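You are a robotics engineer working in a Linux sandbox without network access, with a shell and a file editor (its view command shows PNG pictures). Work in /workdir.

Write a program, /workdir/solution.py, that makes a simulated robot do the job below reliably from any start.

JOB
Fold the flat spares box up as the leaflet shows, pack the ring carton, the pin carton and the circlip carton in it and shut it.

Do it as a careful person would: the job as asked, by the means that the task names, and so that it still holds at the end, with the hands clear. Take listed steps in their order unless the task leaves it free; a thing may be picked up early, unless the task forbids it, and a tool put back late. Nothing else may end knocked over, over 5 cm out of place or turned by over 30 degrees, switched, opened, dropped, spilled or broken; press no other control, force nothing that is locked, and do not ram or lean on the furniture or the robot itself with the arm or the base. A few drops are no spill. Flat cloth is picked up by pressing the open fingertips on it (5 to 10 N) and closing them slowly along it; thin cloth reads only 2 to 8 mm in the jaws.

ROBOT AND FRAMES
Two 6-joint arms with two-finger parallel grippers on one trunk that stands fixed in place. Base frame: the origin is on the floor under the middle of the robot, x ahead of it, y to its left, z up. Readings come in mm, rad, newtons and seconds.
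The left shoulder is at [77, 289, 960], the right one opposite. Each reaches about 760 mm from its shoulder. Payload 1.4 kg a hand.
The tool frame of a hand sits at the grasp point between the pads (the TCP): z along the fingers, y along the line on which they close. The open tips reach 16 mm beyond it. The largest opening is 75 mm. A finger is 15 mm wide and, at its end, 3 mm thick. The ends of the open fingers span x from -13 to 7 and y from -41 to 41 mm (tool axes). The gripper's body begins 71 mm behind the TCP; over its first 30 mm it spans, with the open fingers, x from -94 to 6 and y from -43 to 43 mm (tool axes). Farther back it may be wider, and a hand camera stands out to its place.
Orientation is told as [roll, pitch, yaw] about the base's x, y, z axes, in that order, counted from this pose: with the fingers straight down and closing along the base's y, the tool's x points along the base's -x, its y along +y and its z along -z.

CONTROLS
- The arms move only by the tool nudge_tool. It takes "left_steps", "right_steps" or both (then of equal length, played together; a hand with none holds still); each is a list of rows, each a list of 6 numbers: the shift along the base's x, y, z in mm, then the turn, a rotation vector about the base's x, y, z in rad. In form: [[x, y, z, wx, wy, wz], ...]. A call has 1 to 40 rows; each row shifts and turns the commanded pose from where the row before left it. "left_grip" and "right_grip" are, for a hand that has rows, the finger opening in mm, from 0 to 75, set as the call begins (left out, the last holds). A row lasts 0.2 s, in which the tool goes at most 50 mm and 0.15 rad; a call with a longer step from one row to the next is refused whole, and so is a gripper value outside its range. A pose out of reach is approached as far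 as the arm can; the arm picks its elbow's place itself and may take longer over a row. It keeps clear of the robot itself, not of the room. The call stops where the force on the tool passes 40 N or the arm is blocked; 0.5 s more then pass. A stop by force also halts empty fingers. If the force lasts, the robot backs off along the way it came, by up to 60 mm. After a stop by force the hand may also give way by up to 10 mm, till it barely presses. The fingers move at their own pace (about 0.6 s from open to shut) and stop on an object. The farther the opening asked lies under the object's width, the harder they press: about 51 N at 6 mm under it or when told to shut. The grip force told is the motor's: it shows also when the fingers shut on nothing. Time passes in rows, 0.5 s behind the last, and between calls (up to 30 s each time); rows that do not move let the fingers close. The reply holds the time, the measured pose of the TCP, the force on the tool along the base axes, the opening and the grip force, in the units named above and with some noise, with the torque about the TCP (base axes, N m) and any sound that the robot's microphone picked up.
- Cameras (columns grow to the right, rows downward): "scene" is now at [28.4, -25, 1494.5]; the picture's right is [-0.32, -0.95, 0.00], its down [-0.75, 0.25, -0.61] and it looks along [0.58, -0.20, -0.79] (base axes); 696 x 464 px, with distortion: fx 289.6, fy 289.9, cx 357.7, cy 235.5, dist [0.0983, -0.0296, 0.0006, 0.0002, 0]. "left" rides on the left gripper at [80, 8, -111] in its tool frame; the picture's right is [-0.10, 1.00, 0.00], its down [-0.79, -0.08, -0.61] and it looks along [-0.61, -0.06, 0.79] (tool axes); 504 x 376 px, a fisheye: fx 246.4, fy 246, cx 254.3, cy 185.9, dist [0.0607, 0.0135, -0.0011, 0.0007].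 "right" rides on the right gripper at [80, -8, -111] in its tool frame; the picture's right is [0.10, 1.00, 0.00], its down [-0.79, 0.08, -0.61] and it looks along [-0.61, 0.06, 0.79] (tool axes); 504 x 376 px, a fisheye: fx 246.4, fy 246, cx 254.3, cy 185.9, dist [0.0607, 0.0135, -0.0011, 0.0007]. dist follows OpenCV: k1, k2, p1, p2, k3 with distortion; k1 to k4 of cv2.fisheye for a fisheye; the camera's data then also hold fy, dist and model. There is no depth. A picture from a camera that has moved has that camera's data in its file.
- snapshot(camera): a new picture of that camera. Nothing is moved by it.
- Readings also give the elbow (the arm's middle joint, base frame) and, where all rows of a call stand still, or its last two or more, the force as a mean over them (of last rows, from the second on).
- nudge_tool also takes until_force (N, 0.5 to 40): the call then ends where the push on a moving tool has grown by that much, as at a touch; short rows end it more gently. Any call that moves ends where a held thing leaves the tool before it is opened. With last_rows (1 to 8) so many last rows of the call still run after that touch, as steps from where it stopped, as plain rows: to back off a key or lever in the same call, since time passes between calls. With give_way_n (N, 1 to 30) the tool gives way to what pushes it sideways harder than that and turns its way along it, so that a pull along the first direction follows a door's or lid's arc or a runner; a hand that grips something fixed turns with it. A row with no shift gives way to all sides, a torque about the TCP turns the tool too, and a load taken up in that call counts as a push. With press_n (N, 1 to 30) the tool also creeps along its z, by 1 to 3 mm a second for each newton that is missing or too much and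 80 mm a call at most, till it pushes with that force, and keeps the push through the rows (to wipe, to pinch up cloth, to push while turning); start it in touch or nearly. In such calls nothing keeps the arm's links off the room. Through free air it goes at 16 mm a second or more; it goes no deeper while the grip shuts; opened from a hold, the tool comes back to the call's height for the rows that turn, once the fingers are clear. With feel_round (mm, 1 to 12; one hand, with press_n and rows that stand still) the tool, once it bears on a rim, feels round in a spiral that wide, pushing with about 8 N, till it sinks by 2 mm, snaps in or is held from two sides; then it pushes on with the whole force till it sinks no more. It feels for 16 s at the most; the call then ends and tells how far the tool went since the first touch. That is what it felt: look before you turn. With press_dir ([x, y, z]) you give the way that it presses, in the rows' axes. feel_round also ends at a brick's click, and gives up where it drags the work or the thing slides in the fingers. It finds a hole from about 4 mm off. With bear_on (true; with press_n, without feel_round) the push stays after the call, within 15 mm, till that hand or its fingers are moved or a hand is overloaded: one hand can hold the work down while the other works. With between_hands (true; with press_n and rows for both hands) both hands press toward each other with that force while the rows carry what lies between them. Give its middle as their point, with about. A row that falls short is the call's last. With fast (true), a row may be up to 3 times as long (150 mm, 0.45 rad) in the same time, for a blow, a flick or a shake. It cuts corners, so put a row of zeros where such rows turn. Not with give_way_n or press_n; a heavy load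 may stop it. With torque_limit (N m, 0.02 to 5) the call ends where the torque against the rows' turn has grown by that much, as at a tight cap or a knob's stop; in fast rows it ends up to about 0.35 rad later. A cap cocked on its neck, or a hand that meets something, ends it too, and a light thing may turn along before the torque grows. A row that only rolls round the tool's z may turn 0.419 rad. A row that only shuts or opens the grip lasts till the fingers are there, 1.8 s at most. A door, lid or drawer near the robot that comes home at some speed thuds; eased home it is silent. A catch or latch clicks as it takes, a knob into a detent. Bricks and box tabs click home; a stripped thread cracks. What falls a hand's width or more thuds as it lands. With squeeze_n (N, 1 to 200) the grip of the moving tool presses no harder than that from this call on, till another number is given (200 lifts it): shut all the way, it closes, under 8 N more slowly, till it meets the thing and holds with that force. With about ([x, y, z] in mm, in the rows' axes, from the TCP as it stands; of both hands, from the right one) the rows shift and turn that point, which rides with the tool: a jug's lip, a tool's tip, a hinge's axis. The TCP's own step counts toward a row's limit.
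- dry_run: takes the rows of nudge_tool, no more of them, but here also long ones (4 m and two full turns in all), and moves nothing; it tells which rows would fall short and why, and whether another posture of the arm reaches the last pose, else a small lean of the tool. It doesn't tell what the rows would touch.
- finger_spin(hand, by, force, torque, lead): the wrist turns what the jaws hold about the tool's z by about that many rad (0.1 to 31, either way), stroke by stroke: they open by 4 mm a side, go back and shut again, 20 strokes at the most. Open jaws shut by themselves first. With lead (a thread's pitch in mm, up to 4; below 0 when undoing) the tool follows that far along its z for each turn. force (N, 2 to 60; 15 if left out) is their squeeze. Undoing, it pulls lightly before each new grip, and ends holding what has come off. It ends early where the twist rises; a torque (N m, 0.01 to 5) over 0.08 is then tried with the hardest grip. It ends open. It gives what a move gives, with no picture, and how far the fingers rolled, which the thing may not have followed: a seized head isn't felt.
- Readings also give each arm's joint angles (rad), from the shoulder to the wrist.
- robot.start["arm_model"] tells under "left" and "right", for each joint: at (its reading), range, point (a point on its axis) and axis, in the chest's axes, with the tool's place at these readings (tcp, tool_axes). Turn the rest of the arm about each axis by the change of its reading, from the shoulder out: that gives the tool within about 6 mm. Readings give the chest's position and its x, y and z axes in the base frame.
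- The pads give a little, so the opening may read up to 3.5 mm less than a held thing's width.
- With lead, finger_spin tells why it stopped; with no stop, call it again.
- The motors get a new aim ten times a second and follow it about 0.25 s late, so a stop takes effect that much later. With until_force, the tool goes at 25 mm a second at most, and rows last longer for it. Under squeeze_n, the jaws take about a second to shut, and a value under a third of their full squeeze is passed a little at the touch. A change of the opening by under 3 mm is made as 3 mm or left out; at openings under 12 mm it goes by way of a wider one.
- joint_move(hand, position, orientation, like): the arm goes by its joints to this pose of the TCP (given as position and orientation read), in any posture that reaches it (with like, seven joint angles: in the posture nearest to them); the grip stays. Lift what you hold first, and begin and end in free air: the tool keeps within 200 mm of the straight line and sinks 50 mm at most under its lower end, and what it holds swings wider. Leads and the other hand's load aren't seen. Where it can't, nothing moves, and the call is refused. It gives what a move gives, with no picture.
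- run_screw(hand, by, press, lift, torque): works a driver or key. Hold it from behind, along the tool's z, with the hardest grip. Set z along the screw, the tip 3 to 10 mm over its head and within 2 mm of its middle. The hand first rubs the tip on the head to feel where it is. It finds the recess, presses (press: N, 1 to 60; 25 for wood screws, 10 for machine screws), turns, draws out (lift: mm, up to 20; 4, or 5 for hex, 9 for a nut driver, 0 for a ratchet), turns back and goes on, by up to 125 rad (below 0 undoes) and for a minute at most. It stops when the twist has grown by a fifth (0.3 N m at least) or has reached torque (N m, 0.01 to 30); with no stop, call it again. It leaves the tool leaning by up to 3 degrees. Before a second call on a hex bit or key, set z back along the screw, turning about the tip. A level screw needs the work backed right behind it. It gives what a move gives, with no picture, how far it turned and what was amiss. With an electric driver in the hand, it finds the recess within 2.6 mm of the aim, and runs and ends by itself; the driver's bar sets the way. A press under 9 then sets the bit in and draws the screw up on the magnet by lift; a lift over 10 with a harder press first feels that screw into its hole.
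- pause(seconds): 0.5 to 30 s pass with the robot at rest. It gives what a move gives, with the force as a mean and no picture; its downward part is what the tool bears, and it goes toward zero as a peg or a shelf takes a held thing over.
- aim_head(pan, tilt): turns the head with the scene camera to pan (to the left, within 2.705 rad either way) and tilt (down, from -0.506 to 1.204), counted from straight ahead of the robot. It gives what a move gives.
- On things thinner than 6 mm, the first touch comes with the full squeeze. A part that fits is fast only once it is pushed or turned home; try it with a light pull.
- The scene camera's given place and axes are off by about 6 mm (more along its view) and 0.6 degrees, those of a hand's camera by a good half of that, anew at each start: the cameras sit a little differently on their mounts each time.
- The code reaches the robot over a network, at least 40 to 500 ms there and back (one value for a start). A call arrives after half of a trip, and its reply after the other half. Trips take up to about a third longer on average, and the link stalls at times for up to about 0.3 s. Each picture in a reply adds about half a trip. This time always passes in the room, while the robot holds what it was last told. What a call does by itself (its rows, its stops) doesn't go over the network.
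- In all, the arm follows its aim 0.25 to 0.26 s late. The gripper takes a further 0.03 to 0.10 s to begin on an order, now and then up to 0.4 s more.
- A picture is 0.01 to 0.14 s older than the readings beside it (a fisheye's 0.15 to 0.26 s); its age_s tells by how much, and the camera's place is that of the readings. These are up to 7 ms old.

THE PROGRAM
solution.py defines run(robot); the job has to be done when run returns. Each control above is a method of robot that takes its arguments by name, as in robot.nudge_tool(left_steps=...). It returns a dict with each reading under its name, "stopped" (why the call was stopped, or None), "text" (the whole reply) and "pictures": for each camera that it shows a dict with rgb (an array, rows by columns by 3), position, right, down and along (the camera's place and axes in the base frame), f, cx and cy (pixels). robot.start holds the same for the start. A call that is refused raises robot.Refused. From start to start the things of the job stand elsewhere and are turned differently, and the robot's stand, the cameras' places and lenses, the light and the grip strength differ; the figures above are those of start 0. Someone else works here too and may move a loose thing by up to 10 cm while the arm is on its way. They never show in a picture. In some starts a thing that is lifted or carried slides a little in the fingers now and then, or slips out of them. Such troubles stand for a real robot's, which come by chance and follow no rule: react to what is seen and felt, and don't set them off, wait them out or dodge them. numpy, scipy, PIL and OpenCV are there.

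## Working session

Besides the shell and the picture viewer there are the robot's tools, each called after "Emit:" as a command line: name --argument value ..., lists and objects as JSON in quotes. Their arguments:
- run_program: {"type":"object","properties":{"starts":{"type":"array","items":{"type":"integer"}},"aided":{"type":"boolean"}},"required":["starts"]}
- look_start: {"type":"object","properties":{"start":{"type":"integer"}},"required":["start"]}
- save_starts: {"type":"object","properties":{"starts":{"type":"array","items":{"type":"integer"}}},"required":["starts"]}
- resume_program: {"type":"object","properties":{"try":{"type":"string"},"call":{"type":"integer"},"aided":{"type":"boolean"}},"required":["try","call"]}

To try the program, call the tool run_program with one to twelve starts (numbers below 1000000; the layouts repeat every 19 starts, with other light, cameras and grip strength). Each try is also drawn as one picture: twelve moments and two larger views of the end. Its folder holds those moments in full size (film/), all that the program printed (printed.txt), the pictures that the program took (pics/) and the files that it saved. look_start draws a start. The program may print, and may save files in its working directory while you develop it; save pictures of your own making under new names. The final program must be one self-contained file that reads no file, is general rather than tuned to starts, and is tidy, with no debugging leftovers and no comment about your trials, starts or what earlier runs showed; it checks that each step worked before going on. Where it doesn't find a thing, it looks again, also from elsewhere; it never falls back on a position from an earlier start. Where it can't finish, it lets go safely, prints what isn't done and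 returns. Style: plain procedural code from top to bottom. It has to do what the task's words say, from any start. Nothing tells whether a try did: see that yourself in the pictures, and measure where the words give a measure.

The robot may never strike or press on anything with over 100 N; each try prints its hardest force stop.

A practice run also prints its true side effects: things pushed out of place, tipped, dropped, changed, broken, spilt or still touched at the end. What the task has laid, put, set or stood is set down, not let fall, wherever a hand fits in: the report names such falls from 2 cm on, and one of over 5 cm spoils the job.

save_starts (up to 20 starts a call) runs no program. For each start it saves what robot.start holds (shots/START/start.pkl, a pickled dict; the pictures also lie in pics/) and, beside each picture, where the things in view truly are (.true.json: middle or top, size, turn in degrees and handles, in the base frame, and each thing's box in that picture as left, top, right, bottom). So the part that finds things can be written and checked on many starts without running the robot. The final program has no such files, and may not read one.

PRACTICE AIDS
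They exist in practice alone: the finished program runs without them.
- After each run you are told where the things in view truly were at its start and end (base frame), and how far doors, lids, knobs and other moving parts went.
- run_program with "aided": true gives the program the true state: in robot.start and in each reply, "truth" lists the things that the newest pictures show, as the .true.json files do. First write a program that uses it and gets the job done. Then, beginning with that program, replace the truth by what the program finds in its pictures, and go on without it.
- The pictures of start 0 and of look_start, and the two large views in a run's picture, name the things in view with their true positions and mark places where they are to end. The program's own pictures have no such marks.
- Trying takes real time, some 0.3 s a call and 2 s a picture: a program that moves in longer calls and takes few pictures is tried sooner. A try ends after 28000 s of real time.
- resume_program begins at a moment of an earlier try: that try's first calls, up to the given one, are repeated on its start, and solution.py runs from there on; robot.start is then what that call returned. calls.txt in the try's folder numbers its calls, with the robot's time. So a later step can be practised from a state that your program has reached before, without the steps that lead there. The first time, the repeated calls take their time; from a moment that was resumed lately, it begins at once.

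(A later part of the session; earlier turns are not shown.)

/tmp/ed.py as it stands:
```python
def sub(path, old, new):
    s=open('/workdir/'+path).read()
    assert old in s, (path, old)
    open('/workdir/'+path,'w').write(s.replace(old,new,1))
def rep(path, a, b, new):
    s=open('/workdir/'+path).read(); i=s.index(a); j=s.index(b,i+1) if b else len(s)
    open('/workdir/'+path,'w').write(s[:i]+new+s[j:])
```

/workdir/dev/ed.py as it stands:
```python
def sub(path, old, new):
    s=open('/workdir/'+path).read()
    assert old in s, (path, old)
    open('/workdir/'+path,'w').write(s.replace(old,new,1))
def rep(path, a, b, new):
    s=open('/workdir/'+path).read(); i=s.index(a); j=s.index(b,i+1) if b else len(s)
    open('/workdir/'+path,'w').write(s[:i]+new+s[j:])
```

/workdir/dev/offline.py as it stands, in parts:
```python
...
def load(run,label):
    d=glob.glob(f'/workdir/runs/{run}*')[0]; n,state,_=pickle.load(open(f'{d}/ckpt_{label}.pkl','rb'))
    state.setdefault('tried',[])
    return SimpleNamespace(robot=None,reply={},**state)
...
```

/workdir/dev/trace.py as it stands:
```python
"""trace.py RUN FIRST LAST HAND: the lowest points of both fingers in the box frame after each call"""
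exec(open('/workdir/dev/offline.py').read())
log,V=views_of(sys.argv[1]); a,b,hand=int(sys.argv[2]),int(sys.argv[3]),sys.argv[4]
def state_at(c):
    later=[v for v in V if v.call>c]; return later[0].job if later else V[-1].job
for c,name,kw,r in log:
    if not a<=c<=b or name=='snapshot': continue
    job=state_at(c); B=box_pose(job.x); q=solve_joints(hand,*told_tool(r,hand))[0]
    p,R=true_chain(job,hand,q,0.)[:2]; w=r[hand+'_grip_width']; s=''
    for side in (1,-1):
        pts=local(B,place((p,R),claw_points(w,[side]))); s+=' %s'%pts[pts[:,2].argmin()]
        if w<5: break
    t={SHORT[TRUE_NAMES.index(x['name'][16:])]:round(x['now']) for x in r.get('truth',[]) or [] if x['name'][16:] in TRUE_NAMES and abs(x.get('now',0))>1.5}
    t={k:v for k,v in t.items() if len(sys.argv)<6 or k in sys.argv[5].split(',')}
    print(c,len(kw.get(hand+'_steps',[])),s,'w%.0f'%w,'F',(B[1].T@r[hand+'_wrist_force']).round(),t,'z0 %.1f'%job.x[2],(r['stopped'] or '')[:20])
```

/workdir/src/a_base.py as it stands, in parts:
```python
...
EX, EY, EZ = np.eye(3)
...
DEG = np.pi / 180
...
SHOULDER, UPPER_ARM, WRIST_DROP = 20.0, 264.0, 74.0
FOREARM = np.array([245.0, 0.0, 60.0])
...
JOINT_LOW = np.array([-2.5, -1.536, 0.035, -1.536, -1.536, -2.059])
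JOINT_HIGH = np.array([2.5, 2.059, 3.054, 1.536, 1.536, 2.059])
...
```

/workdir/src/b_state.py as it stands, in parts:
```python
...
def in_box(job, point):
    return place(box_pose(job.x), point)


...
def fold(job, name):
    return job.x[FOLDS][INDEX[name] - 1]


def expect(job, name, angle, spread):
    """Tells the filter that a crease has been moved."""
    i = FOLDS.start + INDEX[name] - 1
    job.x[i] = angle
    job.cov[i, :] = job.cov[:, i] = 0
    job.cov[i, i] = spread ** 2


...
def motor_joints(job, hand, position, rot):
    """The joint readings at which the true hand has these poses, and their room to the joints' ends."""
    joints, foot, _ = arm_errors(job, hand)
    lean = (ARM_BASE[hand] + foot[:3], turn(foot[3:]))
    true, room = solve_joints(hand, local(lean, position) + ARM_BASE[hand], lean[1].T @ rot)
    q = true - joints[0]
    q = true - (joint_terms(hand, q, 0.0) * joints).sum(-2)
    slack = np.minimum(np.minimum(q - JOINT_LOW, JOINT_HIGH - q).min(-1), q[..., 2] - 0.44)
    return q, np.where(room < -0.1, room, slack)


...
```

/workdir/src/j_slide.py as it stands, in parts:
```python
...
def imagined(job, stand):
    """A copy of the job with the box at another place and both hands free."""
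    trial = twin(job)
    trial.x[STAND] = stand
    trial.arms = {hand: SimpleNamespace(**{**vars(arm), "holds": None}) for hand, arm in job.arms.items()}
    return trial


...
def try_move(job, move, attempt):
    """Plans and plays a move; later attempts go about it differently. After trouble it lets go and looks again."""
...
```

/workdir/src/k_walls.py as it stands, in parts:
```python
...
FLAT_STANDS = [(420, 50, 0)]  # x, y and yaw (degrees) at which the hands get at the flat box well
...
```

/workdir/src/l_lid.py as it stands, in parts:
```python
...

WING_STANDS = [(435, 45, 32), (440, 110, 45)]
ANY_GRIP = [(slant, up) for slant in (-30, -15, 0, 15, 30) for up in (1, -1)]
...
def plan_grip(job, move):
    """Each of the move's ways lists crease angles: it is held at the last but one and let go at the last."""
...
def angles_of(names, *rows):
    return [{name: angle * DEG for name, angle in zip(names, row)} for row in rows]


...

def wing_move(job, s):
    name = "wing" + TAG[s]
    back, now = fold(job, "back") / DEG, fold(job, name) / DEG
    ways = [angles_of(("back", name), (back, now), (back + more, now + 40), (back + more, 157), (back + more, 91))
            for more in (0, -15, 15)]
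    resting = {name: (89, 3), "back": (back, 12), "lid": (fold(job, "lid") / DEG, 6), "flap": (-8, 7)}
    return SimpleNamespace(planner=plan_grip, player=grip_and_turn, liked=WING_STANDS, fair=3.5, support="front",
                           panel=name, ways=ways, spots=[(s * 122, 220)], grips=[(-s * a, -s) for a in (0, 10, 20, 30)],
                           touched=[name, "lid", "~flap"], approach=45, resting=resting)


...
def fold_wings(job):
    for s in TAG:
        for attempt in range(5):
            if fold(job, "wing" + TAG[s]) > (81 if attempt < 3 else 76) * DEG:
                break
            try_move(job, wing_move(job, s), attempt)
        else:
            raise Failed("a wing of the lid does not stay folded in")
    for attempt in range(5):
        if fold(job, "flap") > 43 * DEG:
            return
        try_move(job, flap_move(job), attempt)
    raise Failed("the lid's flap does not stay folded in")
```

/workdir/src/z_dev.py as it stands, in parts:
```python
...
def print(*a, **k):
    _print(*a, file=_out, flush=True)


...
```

```bash
cd /workdir && cat > dev/wingmap.py <<'EOF'
exec(open('/workdir/dev/offline.py').read())
job=load(sys.argv[1],sys.argv[2])
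job.cartons={}
for bk,ld in eval(sys.argv[3]):
  expect(job,'back',bk*DEG,.01); expect(job,'lid',ld*DEG,.01)
  print('back',bk,'lid',ld,' columns: yaw 0 15 30 45 60 for wing -, then +')
  for x,y in ((370,60),(400,0),(400,60),(400,130),(440,50),(440,120),(480,80)):
    print((x,y),' | '.join(' '.join('%4.1f'%plan_grip(imagined(job,np.array([x,y,a*DEG])),wing_move(job,s)).total for a in (0,15,30,45,60)) for s in (-1,1)))
EOF
(python3 dev/wingmap.py 095_start42 463 "[(42,12),(42,22)]" > /tmp/a.txt & python3 dev/wingmap.py 095_start42 463 "[(42,32),(42,42)]" > /tmp/b.txt; wait; cat /tmp/a.txt /tmp/b.txt); grep -h -A3 "grip lid" runs/095*/out.txt | grep -o "bk [0-9/]* lid [0-9/]*" | tr '\n' ';'
```

```text
back 42 lid 12  columns: yaw 0 15 30 45 60 for wing -, then +
(370, 60) 14.0 14.0 14.0 14.0 14.0 | 14.0 14.0  0.6  0.6  0.6
(400, 0) 14.0 14.0 14.0 14.0 14.0 | 14.0  1.6  0.6  0.6  0.6
(400, 60) 14.0 14.0 14.0 14.0 14.0 | 14.0 14.0  0.6  0.6  0.6
(400, 130) 14.0 14.0 14.0 14.0 14.0 | 14.0 14.0  2.4  0.6  0.7
(440, 50) 14.0 14.0 14.0 14.0 14.0 | 14.0 14.0  0.8  0.6  0.6
(440, 120) 14.0 14.0 14.0 14.0 14.0 | 14.0 14.0  2.1  0.7  0.7
(480, 80) 14.0 14.0 14.0 14.0 14.0 | 14.0 14.0  1.9  0.7  0.7
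back 42 lid 22  columns: yaw 0 15 30 45 60 for wing -, then +
(370, 60) 14.0 14.0 14.0 14.0 14.0 | 14.0  4.8  0.6  0.5  0.5
(400, 0) 14.0 14.0 11.1 14.0 14.0 | 14.0  1.8  0.5  0.5  0.5
(400, 60) 14.0 14.0 13.4 14.0 14.0 | 14.0 14.0  0.6  0.5  0.5
(400, 130) 14.0 14.0 14.0 14.0 14.0 | 14.0 14.0  1.2  0.5  0.6
(440, 50) 14.0 14.0  1.0  0.9  1.0 | 14.0 14.0  0.7  0.5  0.5
(440, 120) 14.0 14.0 14.0  1.1  0.9 | 14.0 14.0  2.6  0.6  0.6
(480, 80) 14.0 14.0  1.3  0.6  0.7 | 14.0 14.0  1.8  0.6  0.6
back 42 lid 32  columns: yaw 0 15 30 45 60 for wing -, then +
(370, 60) 14.0  4.2 14.0 14.0 14.0 | 14.0 14.0  0.6  0.4  0.4
(400, 0) 14.0  1.4  0.6  1.4  1.9 | 14.0  5.5  0.4  0.4  0.4
(400, 60) 14.0 14.0  0.7  0.9  1.1 | 14.0 14.0  0.7  0.4  0.4
(400, 130) 14.0 14.0  1.5  1.0  1.1 | 14.0 14.0  1.2  0.5  0.5
(440, 50) 14.0 14.0  0.5  0.5  1.2 | 14.0 14.0  0.7  0.4  0.5
(440, 120) 14.0 14.0  0.9  0.6  0.8 | 14.0 14.0 14.0  0.5  0.5
(480, 80) 14.0 14.0  0.6  0.6  1.2 | 14.0 14.0  1.5  0.5  0.5
back 42 lid 42  columns: yaw 0 15 30 45 60 for wing -, then +
(370, 60) 14.0  1.4  7.2 14.0 14.0 | 14.0 14.0  0.7  0.5  0.5
(400, 0) 14.0  0.7  0.5  1.6 14.0 | 14.0 14.0  0.6  0.5  0.5
(400, 60) 14.0  1.8  0.5  0.9 14.0 | 14.0 14.0  0.7  0.5  0.5
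(400, 130) 14.0 14.0  0.8  0.6  5.0 | 14.0 14.0  1.8  0.5  0.5
(440, 50) 14.0  5.6  0.5  1.1 14.0 | 14.0 14.0  1.1  0.5  0.5
(440, 120) 14.0 14.0  0.8  0.7 14.0 | 14.0 14.0  1.7  0.6  0.5
(480, 80) 14.0 14.0  0.8  0.9 14.0 | 14.0 14.0 14.0  0.8  0.5
bk 44 lid 10;bk 43/47 lid 13/6;bk 44/37 lid 12/20;bk 44 lid 11;bk 44 lid 11;bk 44/41 lid 11/13;bk 44 lid 15;bk 44 lid 11;bk 43 lid 11;bk 43 lid 13;
```

```bash
cd /workdir && cat > /tmp/e4.py <<'EOF'
exec(open('/workdir/dev/ed.py').read())
P='src/l_lid.py'
sub(P,'WING_STANDS = [(435, 45, 32), (440, 110, 45)]','WING_STANDS = [(425, 45, 32), (430, 110, 45)]')
sub(P,'''def wing_move(job, s):''','''def hinge_move(job):
    """Bends the crease between the back wall and the lid, so that the wings stand high enough to be gripped."""
    back, lid = fold(job, "back") / DEG, fold(job, "lid") / DEG
    ways = [angles_of(("back", "lid"), (back, lid), (held, 60), (held, 36)) for held in (max(back, 44), 38)]
    return SimpleNamespace(planner=plan_grip, player=grip_and_turn, liked=FLAT_STANDS, fair=4.0, support="floor",
                           panel="lid", ways=ways, spots=[(u, 234) for u in (-40, 0, 40)], grips=ANY_GRIP,
                           touched=["lid", "flap"], approach=72, resting={"back": (42, 10), "lid": (32, 10)})


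def wing_move(job, s):''')
sub(P,'''                break
            try_move(job, wing_move(job, s), attempt)''','''                break
            if s < 0 and attempt % 2 == 0 and fold(job, "back") + fold(job, "lid") < 66 * DEG:
                try_move(job, hinge_move(job), attempt // 2)
            try_move(job, wing_move(job, s), attempt)''')
EOF
python3 /tmp/e4.py; grep -v '^$' runs/095_start53/out.txt | sed -n '/--- lock_front/,/--- square/p' | cut -c1-170; grep -v '^$' runs/095_start50/out.txt | grep -B6 -A3 '425 !!' | cut -c1-170; ./build.py all 095_start42 fold_wings
```

```text
--- lock_front at call 319, clock 700
 319 >> roll inner: r 1.0/1.6 at -12 z [ 38.  -0. -92.] hold [ 0. 20.] [0. 0. 0.] var 0.0 1s
 321 r 67/79 box 394 205 y7 (-1 +4 +1)
       pushed 96% 9.0 N  fe- 131 fe+ 131 fr 99 rim 54 in 13
 353 !! the right hand cannot reach where it is needed  s- 88 fe- 90 s+ 88 fe+ 90 fr 90 rim 70 in 109
 361 A 264/276 box 392 207 y7 (+0 +4 +1) s- 83/87 fe- 83/89 s+ 83 in 59/49
 361 >> roll inner: r 1.4/2.3 at -12 z [ 38.  -0. -92.] hold [ 0. 40.] [ 16. -58. -80.] var 0.5 1s
 367 r 61/96 65/84 57/58 box 392 207 y7 (+1 +4 +1) fe- 83/90 fe+ 83/92 fr 58/60 rim 50/59 in 59/49
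       pushed 67% 7.3 N  fe- 91 s+ 92 fe+ 120 fr 88
 385 !! the right hand cannot reach where it is needed  s- 88 s+ 88 fe+ 90 rim 73 in 106
 393 A 232/248 box 392 207 y7 (+1 +5 +1) in 106/85MISS
 393 >> roll inner: r 1.3/2.5 at 0 z [ 50.  -0. -87.] hold [ 0. 40.] [ 38. -42. -82.] var 1.0 1s
 397 r 46/59 box 393 206 y7 (-1 +5 +1) in 105/85MISS
       pushed 0% 6.0 N  rim 78
   [403] heard: click, click
 407 r 59/61 box 393 206 y7 (-0 +5 +1) in 100
 414 r 50/52 box 393 206 y7 (-1 +4 +1)
--- square_back_ears at call 414, clock 888
--- raise_back at call 408, clock 864
 408 >> lift flap: l 0.1/0.2 at [ 40. 292.] z [ 32.  -7. -95.] hold [ 32. -20.] [0. 0. 0.] var 0.0 1s
 410 l 72/82 box 413 34 y-32 (-5 +6 +0)
       pushed 96% 6.5 N  lid 52 flp 3
 422 l 76/85 108/109 122/135 box 413 34 y-32 (-6 +6 +1) lid 20
 422 >> grip lid: l 0.5/3.2 at [-40 234] z [ 26. -59. -76.] hold [0. 0.] [-36.  48. -80.] var 0.0 1s
 425 !! the left hand cannot reach where it is needed 
 433 A 166/191 box 412 34 y-32 (-6 +5 +1)
 433 >> slide l at [-50. -68.  24.] from [406.  39. -31.] to [395. 105.   7.]
 435 l 115/128 box 412 34 y-32 (-6 +4 +1)
resume 095_start42 call 424
```

Emit:
resume_program --try "095_start42" --call 424 --aided true

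```text
start 42: the program ran to its end; ended at 1276 s after 225 calls; force stops 0; side effects: none; picture: runs/096_start42/film.png
truly, at the start (base frame, mm): flat spares box middle [372.0, 136.0, 741.0], turned 2.0 degrees; ring carton middle [448.0, -132.0, 749.0], turned 167.0 degrees; flat spares box inside top [372.0, 137.0, 743.0], turned 2.0 degrees; pin carton middle [535.0, -189.0, 750.0], turned -83.0 degrees; circlip carton middle [525.0, -75.0, 749.0], turned -74.0 degrees; flat spares box left side middle [251.0, 132.0, 741.0], turned to 0.0 degrees (shut 90.0, open 0.0); flat spares box left front ear middle [255.0, 34.0, 741.0], turned to -0.0 degrees (shut 90.0, open 0.0); flat spares box front wall middle [375.0, 40.0, 741.0], turned to -0.0 degrees (shut 90.0, open 0.0); flat spares box left back ear middle [248.0, 227.0, 741.0], turned to 0.0 degrees (shut 90.0, open 0.0); flat spares box back wall middle [369.0, 231.0, 741.0], turned to -0.0 degrees (shut 90.0, open 0.0); flat spares box wall top middle [376.0, 13.0, 741.0], turned to -0.0 degrees (shut 90.0, open 0.0); flat spares box inner wall middle [377.0, -14.0, 741.0], turned to -0.0 degrees (shut 90.0, open 0.0); flat spares box right side middle [492.0, 140.0, 741.0], turned to 0.0 degrees (shut 90.0, open 0.0); flat spares box left lid wing middle [255.0, 321.0, 741.0], turned to 0.0 degrees (shut 90.0, open 0.0); flat spares box lid middle [365.0, 322.0, 741.0], turned to -0.0 degrees (shut 90.0, open 0.0); flat spares box right front ear middle [496.0, 42.0, 741.0], turned to -0.0 degrees (shut 90.0, open 0.0)
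truly, at the end (base frame, mm): flat spares box inside top [418.0, 61.0, 743.0], turned 28.0 degrees; flat spares box back wall middle [384.0, 124.0, 766.0], turned to 87.6 degrees (shut 90.0, open 0.0); flat spares box lid middle [416.0, 66.0, 786.0], turned to 95.1 degrees (shut 90.0, open 0.0); flat spares box right side middle [504.0, 106.0, 766.0], turned to 89.7 degrees (shut 90.0, open 0.0); flat spares box left front ear middle [393.0, -33.0, 766.0], turned to 89.6 degrees (shut 90.0, open 0.0)
truly, parts that move: flat spares box left side turns from 90 (shut) to 0 (open) degrees: 0 at the start, 0 to 134.6 on the way, 89.7 at the end; flat spares box left front ear turns from 90 (shut) to 0 (open) degrees: -0 at the start, -0.8 to 129.8 on the way, 89.6 at the end; flat spares box front wall turns from 90 (shut) to 0 (open) degrees: -0 at the start, -0.1 to 97.9 on the way, 89.5 at the end; flat spares box left back ear turns from 90 (shut) to 0 (open) degrees: 0 at the start, -0.8 to 156.3 on the way, 89.8 at the end; flat spares box back wall turns from 90 (shut) to 0 (open) degrees: -0 at the start, -0.6 to 90.6 on the way, 87.6 at the end; flat spares box wall top turns from 90 (shut) to 0 (open) degrees: -0 at the start, -0 to 96 on the way, 82.7 at the end; flat spares box inner wall turns from 90 (shut) to 0 (open) degrees: -0 at the start, -1.4 to 110.1 on the way, 96.4 at the end; flat spares box right side turns from 90 (shut) to 0 (open) degrees: 0 at the start, 0 to 133.8 on the way, 89.7 at the end
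```

```bash
cd /workdir && ./p "" 170; cat src/k_walls.py
```

```text
== 096_start42
--- fold_wings at call 424, clock 906
 424 >> grip lid: l 0.3/1.0 at [-40 234] z [ 26. -53. -81.] hold [  0. -20.] [ 13.  15. -98.] var 0.0 1s
 429 l 109/123 box 384 93 y0 (+5 -8 -1) s- 89 fe- 90 be- 92 s+ 89 fe+ 90 be+ 90 fr 90 rim 80 in 98 bk 44/37
 443 l 89/98 48/51 159/172 box 384 93 y0 (+5 -7 -1)
 443 >> slide r at [-50. -68.  24.] from [389.  86.  -1.] to [425.  45.  30.]
 447 r 77/84 box 383 93 y0 (+7 -7 -1) lid 30
 455 r 78/83 box 419 50 y31 (+6 -8 -1)
 455 >> grip wing-: l 0.1/0.5 at [-122  220] z [  0. -28. -96.] hold [-50. -68.] [   0.    0. -100.] var 0.0 1s
 457 r 82/86 box 419 50 y31 (+6 -8 -0)
 464 l 53/77 41/47 80/101 box 420 48 y31 (+5 -7 -0)
 478 l 138/162 44/52 90/96 box 419 49 y32 (+5 -8 -1) bk 33 lid 26 flp -8/-3 w- 88
 478 >> grip wing+: l 0.2/0.2 at [122 220] z [ -0. -51. -86.] hold [-50. -68.] [0. 0. 0.] var 0.0 0s
 480 l 73/88 box 419 49 y32 (+5 -8 -1)
 494 l 147/177 39/45 135/182 box 420 49 y31 (+5 -8 -0) bk 45 w+ 88
 494 >> grip flap: l 1.3/1.8 at [ 20 272] z [ 26. -36. -90.] hold [-50. -68.] [ 34.  -0. -94.] var 0.0 0s
 499 r 107/115 box 421 49 y31 (+5 -7 -1)
 504 l 97/123 box 423 51 y32 (+5 -9 -2)
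   [514] left hand out of reach, approached as far as the arm can: row 1 (row 1: the arm can't take that pose from this posture; short by 0.0 mm and 0.052 rad)
 518 l 119/147 84/93 135/154 box 422 53 y31 (+6 -9 -0) lid 21/16 flp 43/46 TILT 2
--- pack_cartons at call 518, clock 1084
 518 >> pack lid: r 0.0/0.1 at [-48.   4.   3.] z [  9.  -8. -99.] hold [0, 0] [  0.  -0. 100.] var 0.0 1s
 534 r 113/122 box 422 54 y31 (+5 -8 +0) bk 20/25
 545 >> pack lid: r 0.0/0.5 at [64.  4.  2.] z [ 43. -20. -88.] hold [0, 0] [  0.   0. 100.] var 0.0 0s
 559 r 74/97 box 422 54 y31 (+5 -9 -0)
 570 >> pack lid: r 0.0/0.1 at [24.  4.  2.] z [ 34. -10. -93.] hold [0, 0] [  0.  -0. 100.] var 0.0 1s
 584 r 88/103 box 423 54 y32 (+6 -8 -1)
--- shut_box at call 595, clock 1195
 595 >> shut flap: l 0.3/1.1 at 30.0 z [-17.  -0. -98.] hold [-50. -69.] [  0.  62. -79.] var 0.0 0s
 597 r 141/164 box 423 54 y32 (+5 -6 -1)
 604 l 68/69 box 423 54 y32 (+5 -6 -1)
       pushed 100% 1.0 N  bk 86 lid 60 flp 46
       pushed 100% 1.6 N  bk 90 lid 66
 618 r 85/94 box 423 54 y32 (+5 -6 -1)
       pushed 95% 5.8 N  flp 111
       pushed 42% 5.4 N  lid 69
       pushed 100% 5.5 N  bk 86 lid 82 flp 107
       pushed 100% 5.0 N  lid 95 flp 85
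 649 A 247/250 box 419 60 y28 (+5 -7 -0) be- 90/82
--- end at call 649, clock 1275
# ---------------------------------------------------------------- walls and ears

FLAT_STANDS = [(420, 50, 0)]  # x, y and yaw (degrees) at which the hands get at the flat box well


def pry_move(crease, panel, spots, tops, attempt):
    """tops are the tilts (degrees) to which the hand may go, the best first."""
    return SimpleNamespace(planner=plan_pry, player=pry_edge, liked=FLAT_STANDS, fair=3.3, crease=crease, panel=panel,
                           spots=np.array(spots, float), tops=np.array(tops) * DEG, squeeze=(9, 8, 12)[attempt % 3])


def lift_move(crease, panel, spots, rise, giving=None, stride=10):
    return SimpleNamespace(planner=plan_lift, player=lift_edge, liked=FLAT_STANDS, fair=3.5, support="floor",
                           crease=crease, panel=panel, spots=np.array(spots, float), rise=rise * DEG,
                           giving=giving or {}, stride=stride)


def stroke_move(panel, keys, pushes, spots, depth, by_tip=0, stride=24, thrust=0, extra=1.2, back=0.25, rise=0):
    """keys are the crease angles that the stroke passes, pushes the forces there."""
    return SimpleNamespace(planner=plan_stroke, player=play_stroke, liked=FLAT_STANDS, fair=3.5, support="floor",
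                           panel=panel, keys=keys, pushes=pushes, spots=np.array(spots, float),
                           outward=np.sign(spots[0][0]) * EX, depth=depth, by_tip=by_tip, stride=stride,
                           thrust=thrust, extra=extra, back=back, rise=rise)


def side_move(job, s, attempt=0):
    name = "side" + TAG[s]
    now, spots = fold(job, name), [(s * 144.6, v) for v in (0, -45, 45)]
    if now < 3 * DEG:
        return pry_move(name, name, [(s * 144.6, v) for v in (0, -35, 35)], [36, 24], attempt)
    if now < 28 * DEG:
        return lift_move(name, name, spots, 68)
    return stroke_move(name, [{name: now}, {name: 135 * DEG}], [3, 3.4], spots, 11, stride=18, thrust=1, extra=2.2, rise=35)


def raise_sides(job):
    for s in sorted(TAG, key=lambda s: plan_pry(job, side_move(job, s)).total):
        name, misses = "side" + TAG[s], 0
        while fold(job, name) < 70 * DEG:
            if misses > 7:
                raise Failed("a side wall does not stand up")
            before = fold(job, name)
            try_move(job, side_move(job, s, misses), misses)
            misses += fold(job, name) < before + 5 * DEG


def ear_move(job, end, s, attempt):
    name, wall = end + " ear" + TAG[s], "side" + TAG[s]
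    now, upright = fold(job, name), fold(job, wall)
    keys = [{name: now, wall: upright},
            {name: now + 20 * DEG, wall: max(upright, 88 * DEG) if now < 40 * DEG else upright},
            {name: max(90 * DEG, now + 25 * DEG), wall: upright},
            {name: min(132 + 10 * attempt, 150) * DEG, wall: upright - 5 * DEG}]
    return stroke_move(name, keys, [0.9] * 4, [(s * 141, 114.3 * (1 if end == "back" else -1))], 27, by_tip=3, back=0.3)


def fold_ears(job):
    for end in ("front", "back"):
        for s in TAG:
            for attempt in range(6):
                if fold(job, end + " ear" + TAG[s]) > 65 * DEG:
                    break
                try_move(job, ear_move(job, end, s, attempt), attempt)
            else:
                raise Failed("an ear does not stay folded in")
    square_sides(job, 72 * DEG)


def square_sides(job, least):
    """Pushes the side walls upright if they lean out."""
    for s in TAG:
        name = "side" + TAG[s]
        if fold(job, name) < least:
            spots = [(s * 144.6, v) for v in (0, -30, 30)]
            try_move(job, stroke_move(name, [{name: fold(job, name)}, {name: 92 * DEG}], [1, 1.5], spots, 11, extra=1), 0)


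def front_edge_height(job):
    return place(present_panels(job)[INDEX["inner"]], [0, -170.6, 0])[2] - job.x[2]


def front_move(job, attempt):
    spots = [(u, -170.6) for u in (0, -15, 15)]
    if front_edge_height(job) > 3:
        return lift_move("front", "inner", spots, 76 - 0.8 * fold(job, "front") / DEG)
    if attempt % 4 == 3:
        return lift_move("front", "inner", spots, 36)
    return pry_move("rim", "inner", spots, [30, 22], attempt)


def raise_front(job):
    misses = 0
    while fold(job, "front") < 24 * DEG:
        if misses > 9:
            raise Failed("the front wall does not come up")
        before = front_edge_height(job)
        try_move(job, front_move(job, misses), misses)
        misses += front_edge_height(job) < before + 3


# ---------------------------------------------------------------- rolling the inner wall over

ROLL_OPENING = 66.0


def roll_track(job, stages, sizes, u):
    """The track on which a fingertip curls the inner front wall over."""
    poses = [stage[INDEX["inner"]] for stage in stages]
    normals = np.array([pose[1][:, 2] for pose in poses])
    points = np.array([place(pose, [u, -158, -HALF_CARD]) for pose in poses])
    back = np.clip(normals @ box_pose(job.x)[1][:, 1], 0, 1)[:, None]
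    return SimpleNamespace(points=points - normals * back * (2.5 + 3 * back ** 4), normals=normals,
                           forces=sizes[:, None] * normals, steering=0.1)


def plan_roll(job, move):
    inward = box_pose(job.x)[1][:, 1]
    stages, sizes = stroke_stages(job, move, 6)
    choices = tool_choices(heading_of(inward), [0], np.arange(-45, 46, 7.5), [90, 270], False)
    tips = lowest_point(choices) * [1, 0, 1] + np.sign(choices[:, :, 1] @ inward)[:, None] * EY * ROLL_OPENING / 2
    tips[np.abs(choices[:, 2, 0]) < 0.01, 0] = TIP[0]
    options = []
    for u in (0, -12, 12):
        track = roll_track(job, stages, sizes, u)
        points = np.vstack([track.points, in_box(job, [[u, -32, 52], [u, -46, 6]])])
        forces = np.vstack([track.forces, -14 * EZ, -4 * EZ])
        rots = np.repeat(choices[:, None], len(points), 1)
        positions = points - np.einsum("nkij,nj->nki", rots, tips)
        for hand in HANDS:
            rated = path_costs(job, hand, positions, rots, ROLL_OPENING, stages, forces, ["inner", "rim"], FINGER_SIDE != 0)
            rated.costs += 5 * (1 + choices[rated.keep, 2, 2]) + 0.01 * abs(u)
            options += [SimpleNamespace(hand=hand, cost=rated.costs[i], balls=rated.balls[i], aimed=rated.aimed[i],
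                                        rot=choices[rated.keep[i]], tip=tips[rated.keep[i]], at=u,
                                        points=track.points, forces=track.forces) for i in best_few(rated, 5)]
    return pair_up(job, options, "floor", stages)


def box_tip(job, plan):
    return local(box_pose(job.x), tip_place(job, plan.hand, plan.tip))


def lean_on(job, plan, point, force, rows=5):
    """Takes the plan's tip to a point, while its push changes to force (both in the box frame)."""
    forces = np.linspace(plan.force, box_pose(job.x)[1] @ force, rows + 1)[1:]
    points = np.linspace(tip_place(job, plan.hand, plan.tip), in_box(job, point), rows + 1)[1:]
    plan.force = forces[-1]
    through(job, plan.hand, points, plan.rot, plan.tip, forces, forces)


def capture_ears(job, plan):
    """Eases and presses the inner wall by turns till it has drawn the side walls in and slips past the ears."""
    pull = 2.5
    for _ in range(8):
        _, ahead, height = box_tip(job, plan)
        if height < 42:
            return
        if ahead < -46:
            lean_on(job, plan, [plan.at, ahead, 70], [0, 0, 0], 3)
        lean_on(job, plan, [plan.at, -39, min(height + 10, 67)], [0, 0.7, -1.2], 4)
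        wait(job, 1)
        lean_on(job, plan, [plan.at, -37, min(height, 60)], [0, 0, -6], 3)
        lean_on(job, plan, [plan.at, -39, min(height, 56) - 3], [0, -pull, -14], 3)
        for _ in range(3):
            if box_tip(job, plan)[2] > 42:
                wait(job, 4)
        pull = np.clip(pull + 0.15 * (box_tip(job, plan)[1] + 42), 0.5, 4)
    raise Failed("the inner wall does not go down")


def pinch_rolled(job, plan):
    """Shuts the jaws on the feet of the inner and the front wall. Tells whether they have come together."""
    hand, arm, middle = plan.hand, job.arms[plan.hand], plan.tip * [1, 0, 1]
    lean_on(job, plan, [plan.at, -46, 4], [0, -4, -5])
    lean_on(job, plan, [plan.at, -46, 3], [0, -4, -4])
    arm.gripping = True
    for opening, squeeze in ((30, 20), (0, 20), (0, 35), (0, 50), (0, 50), (0, 50)):
        path = line(tool_pose(job, hand), at_tip(in_box(job, [plan.at, -68, 3]), plan.rot, middle), tip=middle, rows=5)
        follow(job, {hand: path}, {hand: opening}, rest=3, pushes={hand: -(3 if squeeze < 40 else 1) * EZ}, squeeze_n=squeeze)
        if arm.opening < 13:
            return arm.opening > 5
    return False


def roll_over(job, move, plan):
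    """Curls the inner wall over with one finger of the open hand, and pinches it against the front wall."""
    hand, rot, tip = plan.hand, plan.rot, plan.tip
    take_hold(job, plan)
    behind = plan.points[0] - 12 * unit(plan.forces[0] * [1, 1, 0])
    travel(job, hand, at_tip(behind + 20 * EZ, rot, tip), ROLL_OPENING)
    glance(job, hand)
    move.keys[0] = {name: fold(job, name) for name in move.keys[0]}
    track = roll_track(job, *stroke_stages(job, move, 30), plan.at)
    inward = box_pose(job.x)[1][:, 1]
    through(job, hand, [track.points[0] - a * inward + b * EZ for a, b in ((14, 10), (12, 0), (5, 0), (0, 0))], rot, tip)
    expect(job, "front", 55 * DEG, 25 * DEG)
    expect_curl(job, 50 * DEG, 35 * DEG)
    doubt(job, [INDEX[name] for name in ("side-", "side+", "front ear-", "front ear+")], 10 * DEG)
    plan.force = push_along(job, plan, track, 14, 1, 16)[1]
    capture_ears(job, plan)
    caught = pinch_rolled(job, plan)
    open_jaws(job, hand, PINCH_OPENING if caught else WIDE)
    if not caught:
        raise Failed("the inner wall was not caught")
    for name, angle in (("front", 90), ("rim", 78), ("inner", 101), ("side-", 88.5), ("side+", 88.5),
                        ("front ear-", 90), ("front ear+", 90)):
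        expect(job, name, angle * DEG, 2 * DEG)
    stand_off(job, hand, 68)
    press_tabs(job, hand, rot)


def press_tabs(job, hand, rot):
    """Presses on the rim till both tabs have clicked home."""
    plan = SimpleNamespace(hand=hand, rot=rot, tip=lowest_point(rot), force=np.zeros(3))
    slide(job, hand, at_tip(in_box(job, [0, -67, 72]), rot, plan.tip), 12, grip=0, tip=plan.tip, rest=2)
    glance(job, hand)
    for u in (0, -25, 25):
        lean_on(job, plan, [u, -67.5, 62], [0, 0, 0])
        lean_on(job, plan, [u, -67.5, 56], [0, 0, 0], 2)
        for force in (3, 8, 14, 20):
            lean_on(job, plan, [u, -67.5, 50], [0, 0, -force])
            if job.clicks >= 2 and force > 3:
                break
        lean_on(job, plan, [u, -67.5, 52], [0, 0, 0])
        lean_on(job, plan, [u, -67.5, 72], [0, 0, 0])
        if job.clicks >= 2:
            break
    glance(job, hand)
    job.locked = job.clicks >= 2 and fold(job, "front") > 84 * DEG


def roll_move(job):
    names = ("front", "rim", "inner")
    keys = [{name: fold(job, name) for name in names}]
    keys += [{name: max(angle * DEG, fold(job, name)) for name, angle in zip(names, angles)}
             for angles in ((90, 6, 5), (94, 30, 14), (94, 58, 20))]
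    return SimpleNamespace(planner=plan_roll, player=roll_over, liked=FLAT_STANDS, fair=3.5, panel="inner", keys=keys,
                           pushes=[0.5, 2.3, 4.5, 6])


def lock_front(job):
    job.clicks = 0
    for attempt in range(6):
        square_sides(job, 66 * DEG)
        raise_front(job)
        try_move(job, roll_move(job), attempt)
        if job.locked:
            return
    raise Failed("the inner wall's tabs have not clicked home")


def back_ear_move(job, s):
    name = "back ear" + TAG[s]
    keys = [{name: fold(job, name)}, {name: 110 * DEG}, {name: 155 * DEG}]
    return stroke_move(name, keys, [0.4, 0.9, 1], [(s * 141, 110.3)], 20, back=0.2)


def square_back_ears(job):
    for s in TAG:
        for attempt in range(2):
            if fold(job, "back ear" + TAG[s]) < 84 * DEG:
                try_move(job, back_ear_move(job, s), attempt)
```

```bash
cd /workdir && python3 dev/trace.py 096_start42 504 516 left bk,lid,flp | cut -c1-200; python3 dev/trace.py 095_start53 340 356 right fr,rim,in | cut -c1-200
```

```text
505 5  [ 17.3 175.  168.8] [ 17.4 131.1 186.8] w45 F [2. 1. 3.] {'flp': -9, 'lid': 27} z0 738.7 
506 1  [ 17.4 171.5 169.1] [ 17.5 127.7 187.3] w45 F [-2.  3.  1.] {'flp': -9, 'lid': 27} z0 738.7 
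507 1  [ 14.  176.4 167.1] [ 14.1 132.3 184.8] w45 F [-1. -1. -0.] {'flp': -9, 'lid': 27} z0 738.7 
508 1  [ 13.6 179.4 166.2] [ 13.7 135.1 183.4] w45 F [-0. -0. -1.] {'flp': -9, 'lid': 27} z0 738.7 
509 1  [ 18.6 176.1 170.1] [ 18.8 132.2 188.2] w45 F [ 3. -2. -1.] {'flp': -9, 'lid': 27} z0 738.7 
510 9  [ 20.1 152.2 182.1] w2 F [-3.  3.  0.] {'flp': -8, 'lid': 29} z0 738.7 
511 30  [ 17.6 226.7  93. ] w2 F [-1.  3.  0.] {'flp': 102, 'lid': 18, 'bk': 11} z0 738.7 
512 0  [ 17.4 227.3  93.5] w2 F [-2.  3.  1.] {'flp': 102, 'lid': 18, 'bk': 11} z0 738.7 
513 12  [ 19.6 241.9  97.7] w2 F [ 2. -3. -1.] {'flp': 61, 'lid': 18} z0 738.7 
514 3  [ 20.5 253.9  97.6] [ 20.7 225.5  97.7] w26 F [ 1.  0. -0.] {'flp': 57, 'lid': 21} z0 738.7 
515 5  [  3.7 245.5 144.6] [  4.  217.1 144.9] w26 F [ 2.  1. -4.] {'flp': 43, 'lid': 21} z0 738.7 
340 0  [-11.6 -36.7  54.4] [ -11.6 -105.    52.8] w66 F [ 1.  5. 11.] {'rim': 63, 'in': 14, 'fr': 94} z0 742.2 
341 0  [-11.5 -37.   53.5] [ -11.5 -105.4   51.9] w66 F [-0.  3. 11.] {'rim': 66, 'in': 13, 'fr': 93} z0 742.2 
342 0  [-11.4 -37.3  53. ] [ -11.4 -105.7   51.4] w66 F [-0.  3. 10.] {'rim': 68, 'in': 13, 'fr': 93} z0 742.2 
343 4  [ -9.2 -38.3  67.1] [  -8.3 -106.4   66.4] w66 F [ 9. 10.  1.] {'rim': 59, 'in': 6, 'fr': 91} z0 742.2 
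344 0  [ -9.2 -38.3  68. ] [  -8.3 -106.4   67.3] w66 F [10. 10.  3.] {'rim': 58, 'in': 6, 'fr': 91} z0 742.2 
345 3  [-11.9 -35.   62.7] [ -12.1 -103.1   61.5] w66 F [5. 4. 5.] {'rim': 60, 'in': 11, 'fr': 91} z0 742.2 
346 4  [-11.4 -42.4  32.9] [ -12.  -110.8   34.1] w66 F [5. 7. 6.] {'rim': 97, 'fr': 88, 'in': 27} z0 742.2 
347 5  [-13.6 -48.    0.4] [ -13.6 -116.4    0.5] w66 F [ 3.  6. 10.] {'fr': 89, 'in': 66, 'rim': 94} z0 742.2 
348 5  [-13.8 -48.1   0.7] [ -13.3 -116.5    1.3] w66 F [-6. -3.  6.] {'fr': 89, 'in': 66, 'rim': 94} z0 742.2 
349 9  [-13.9 -43.5   2.3] [-13.9 -77.4   1.5] w31 F [-5. -7.  4.] {'in': 62, 'fr': 88, 'rim': 93} z0 742.2 
350 8  [-12.4 -48.9   1.8] [-12.4 -75.7   1.2] w24 F [-11.  -9.   3.] {'in': 67, 'fr': 89, 'rim': 93} z0 742.2 
351 8  [-12.2 -60.4   3. ] [-12.3 -75.1   2.8] w12 F [1. 2. 3.] {'fr': 90, 'in': 106, 'rim': 69} z0 742.2 
352 3  [-13.4 -58.1   2.7] [-13.3 -98.4   4.3] w38 F [-2. -3.  3.] {'fr': 90, 'in': 109, 'rim': 70} z0 742.2 
353 6  [-24.3 -54.9  69.3] [-24.1 -95.5  70.6] w38 F [-1. -1. -3.] {'rim': 70, 'in': 109, 'fr': 90} z0 742.2 
354 4  [-30.5 -53.8 108.8] [-30.4 -94.4 110.1] w38 F [-0. -3. -2.] {'rim': 70, 'in': 109, 'fr': 90} z0 742.2 
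355 0  [-32.4 -55.6 108.6] [-32.3 -96.1 110.3] w38 F [-0. -1. -3.] {'in': 59, 'rim': 50, 'fr': 58} z0 742.2 
356 23  [-160.7 -552.5  279.7] [-177.8 -589.3  279.6] w38 F [ 5. -2.  4.] {'in': 59, 'fr': 58, 'rim': 50} z0 742.2 
```

```bash
cd /workdir && cat > /tmp/e5.py <<'EOF'
exec(open('/workdir/dev/ed.py').read())
sub('src/b_state.py','''    slack = np.minimum(np.minimum(q - JOINT_LOW, JOINT_HIGH - q).min(-1), q[..., 2] - 0.44)
''','''    bend = q[..., 2] - np.arctan2(FOREARM[2], FOREARM[0])
    spare_reach = (UPPER_ARM + np.linalg.norm(FOREARM)) * (np.cos(0.1) - np.cos(bend / 2))
    slack = np.min([np.minimum(q - JOINT_LOW, JOINT_HIGH - q).min(-1), bend - 0.2, spare_reach / 100], 0)
''')
sub('src/k_walls.py','''in_box(job, [[u, -32, 52], [u, -46, 6]])])
        forces = np.vstack([track.forces, -14 * EZ, -4 * EZ])''','''in_box(job, [[u, -32, 52], [u, -46, 6], [0, -34, 74]])])
        forces = np.vstack([track.forces, np.outer([-14, -4, 0], EZ)])''')
EOF
python3 /tmp/e5.py && ./build.py all
```

```text
(no output)
```

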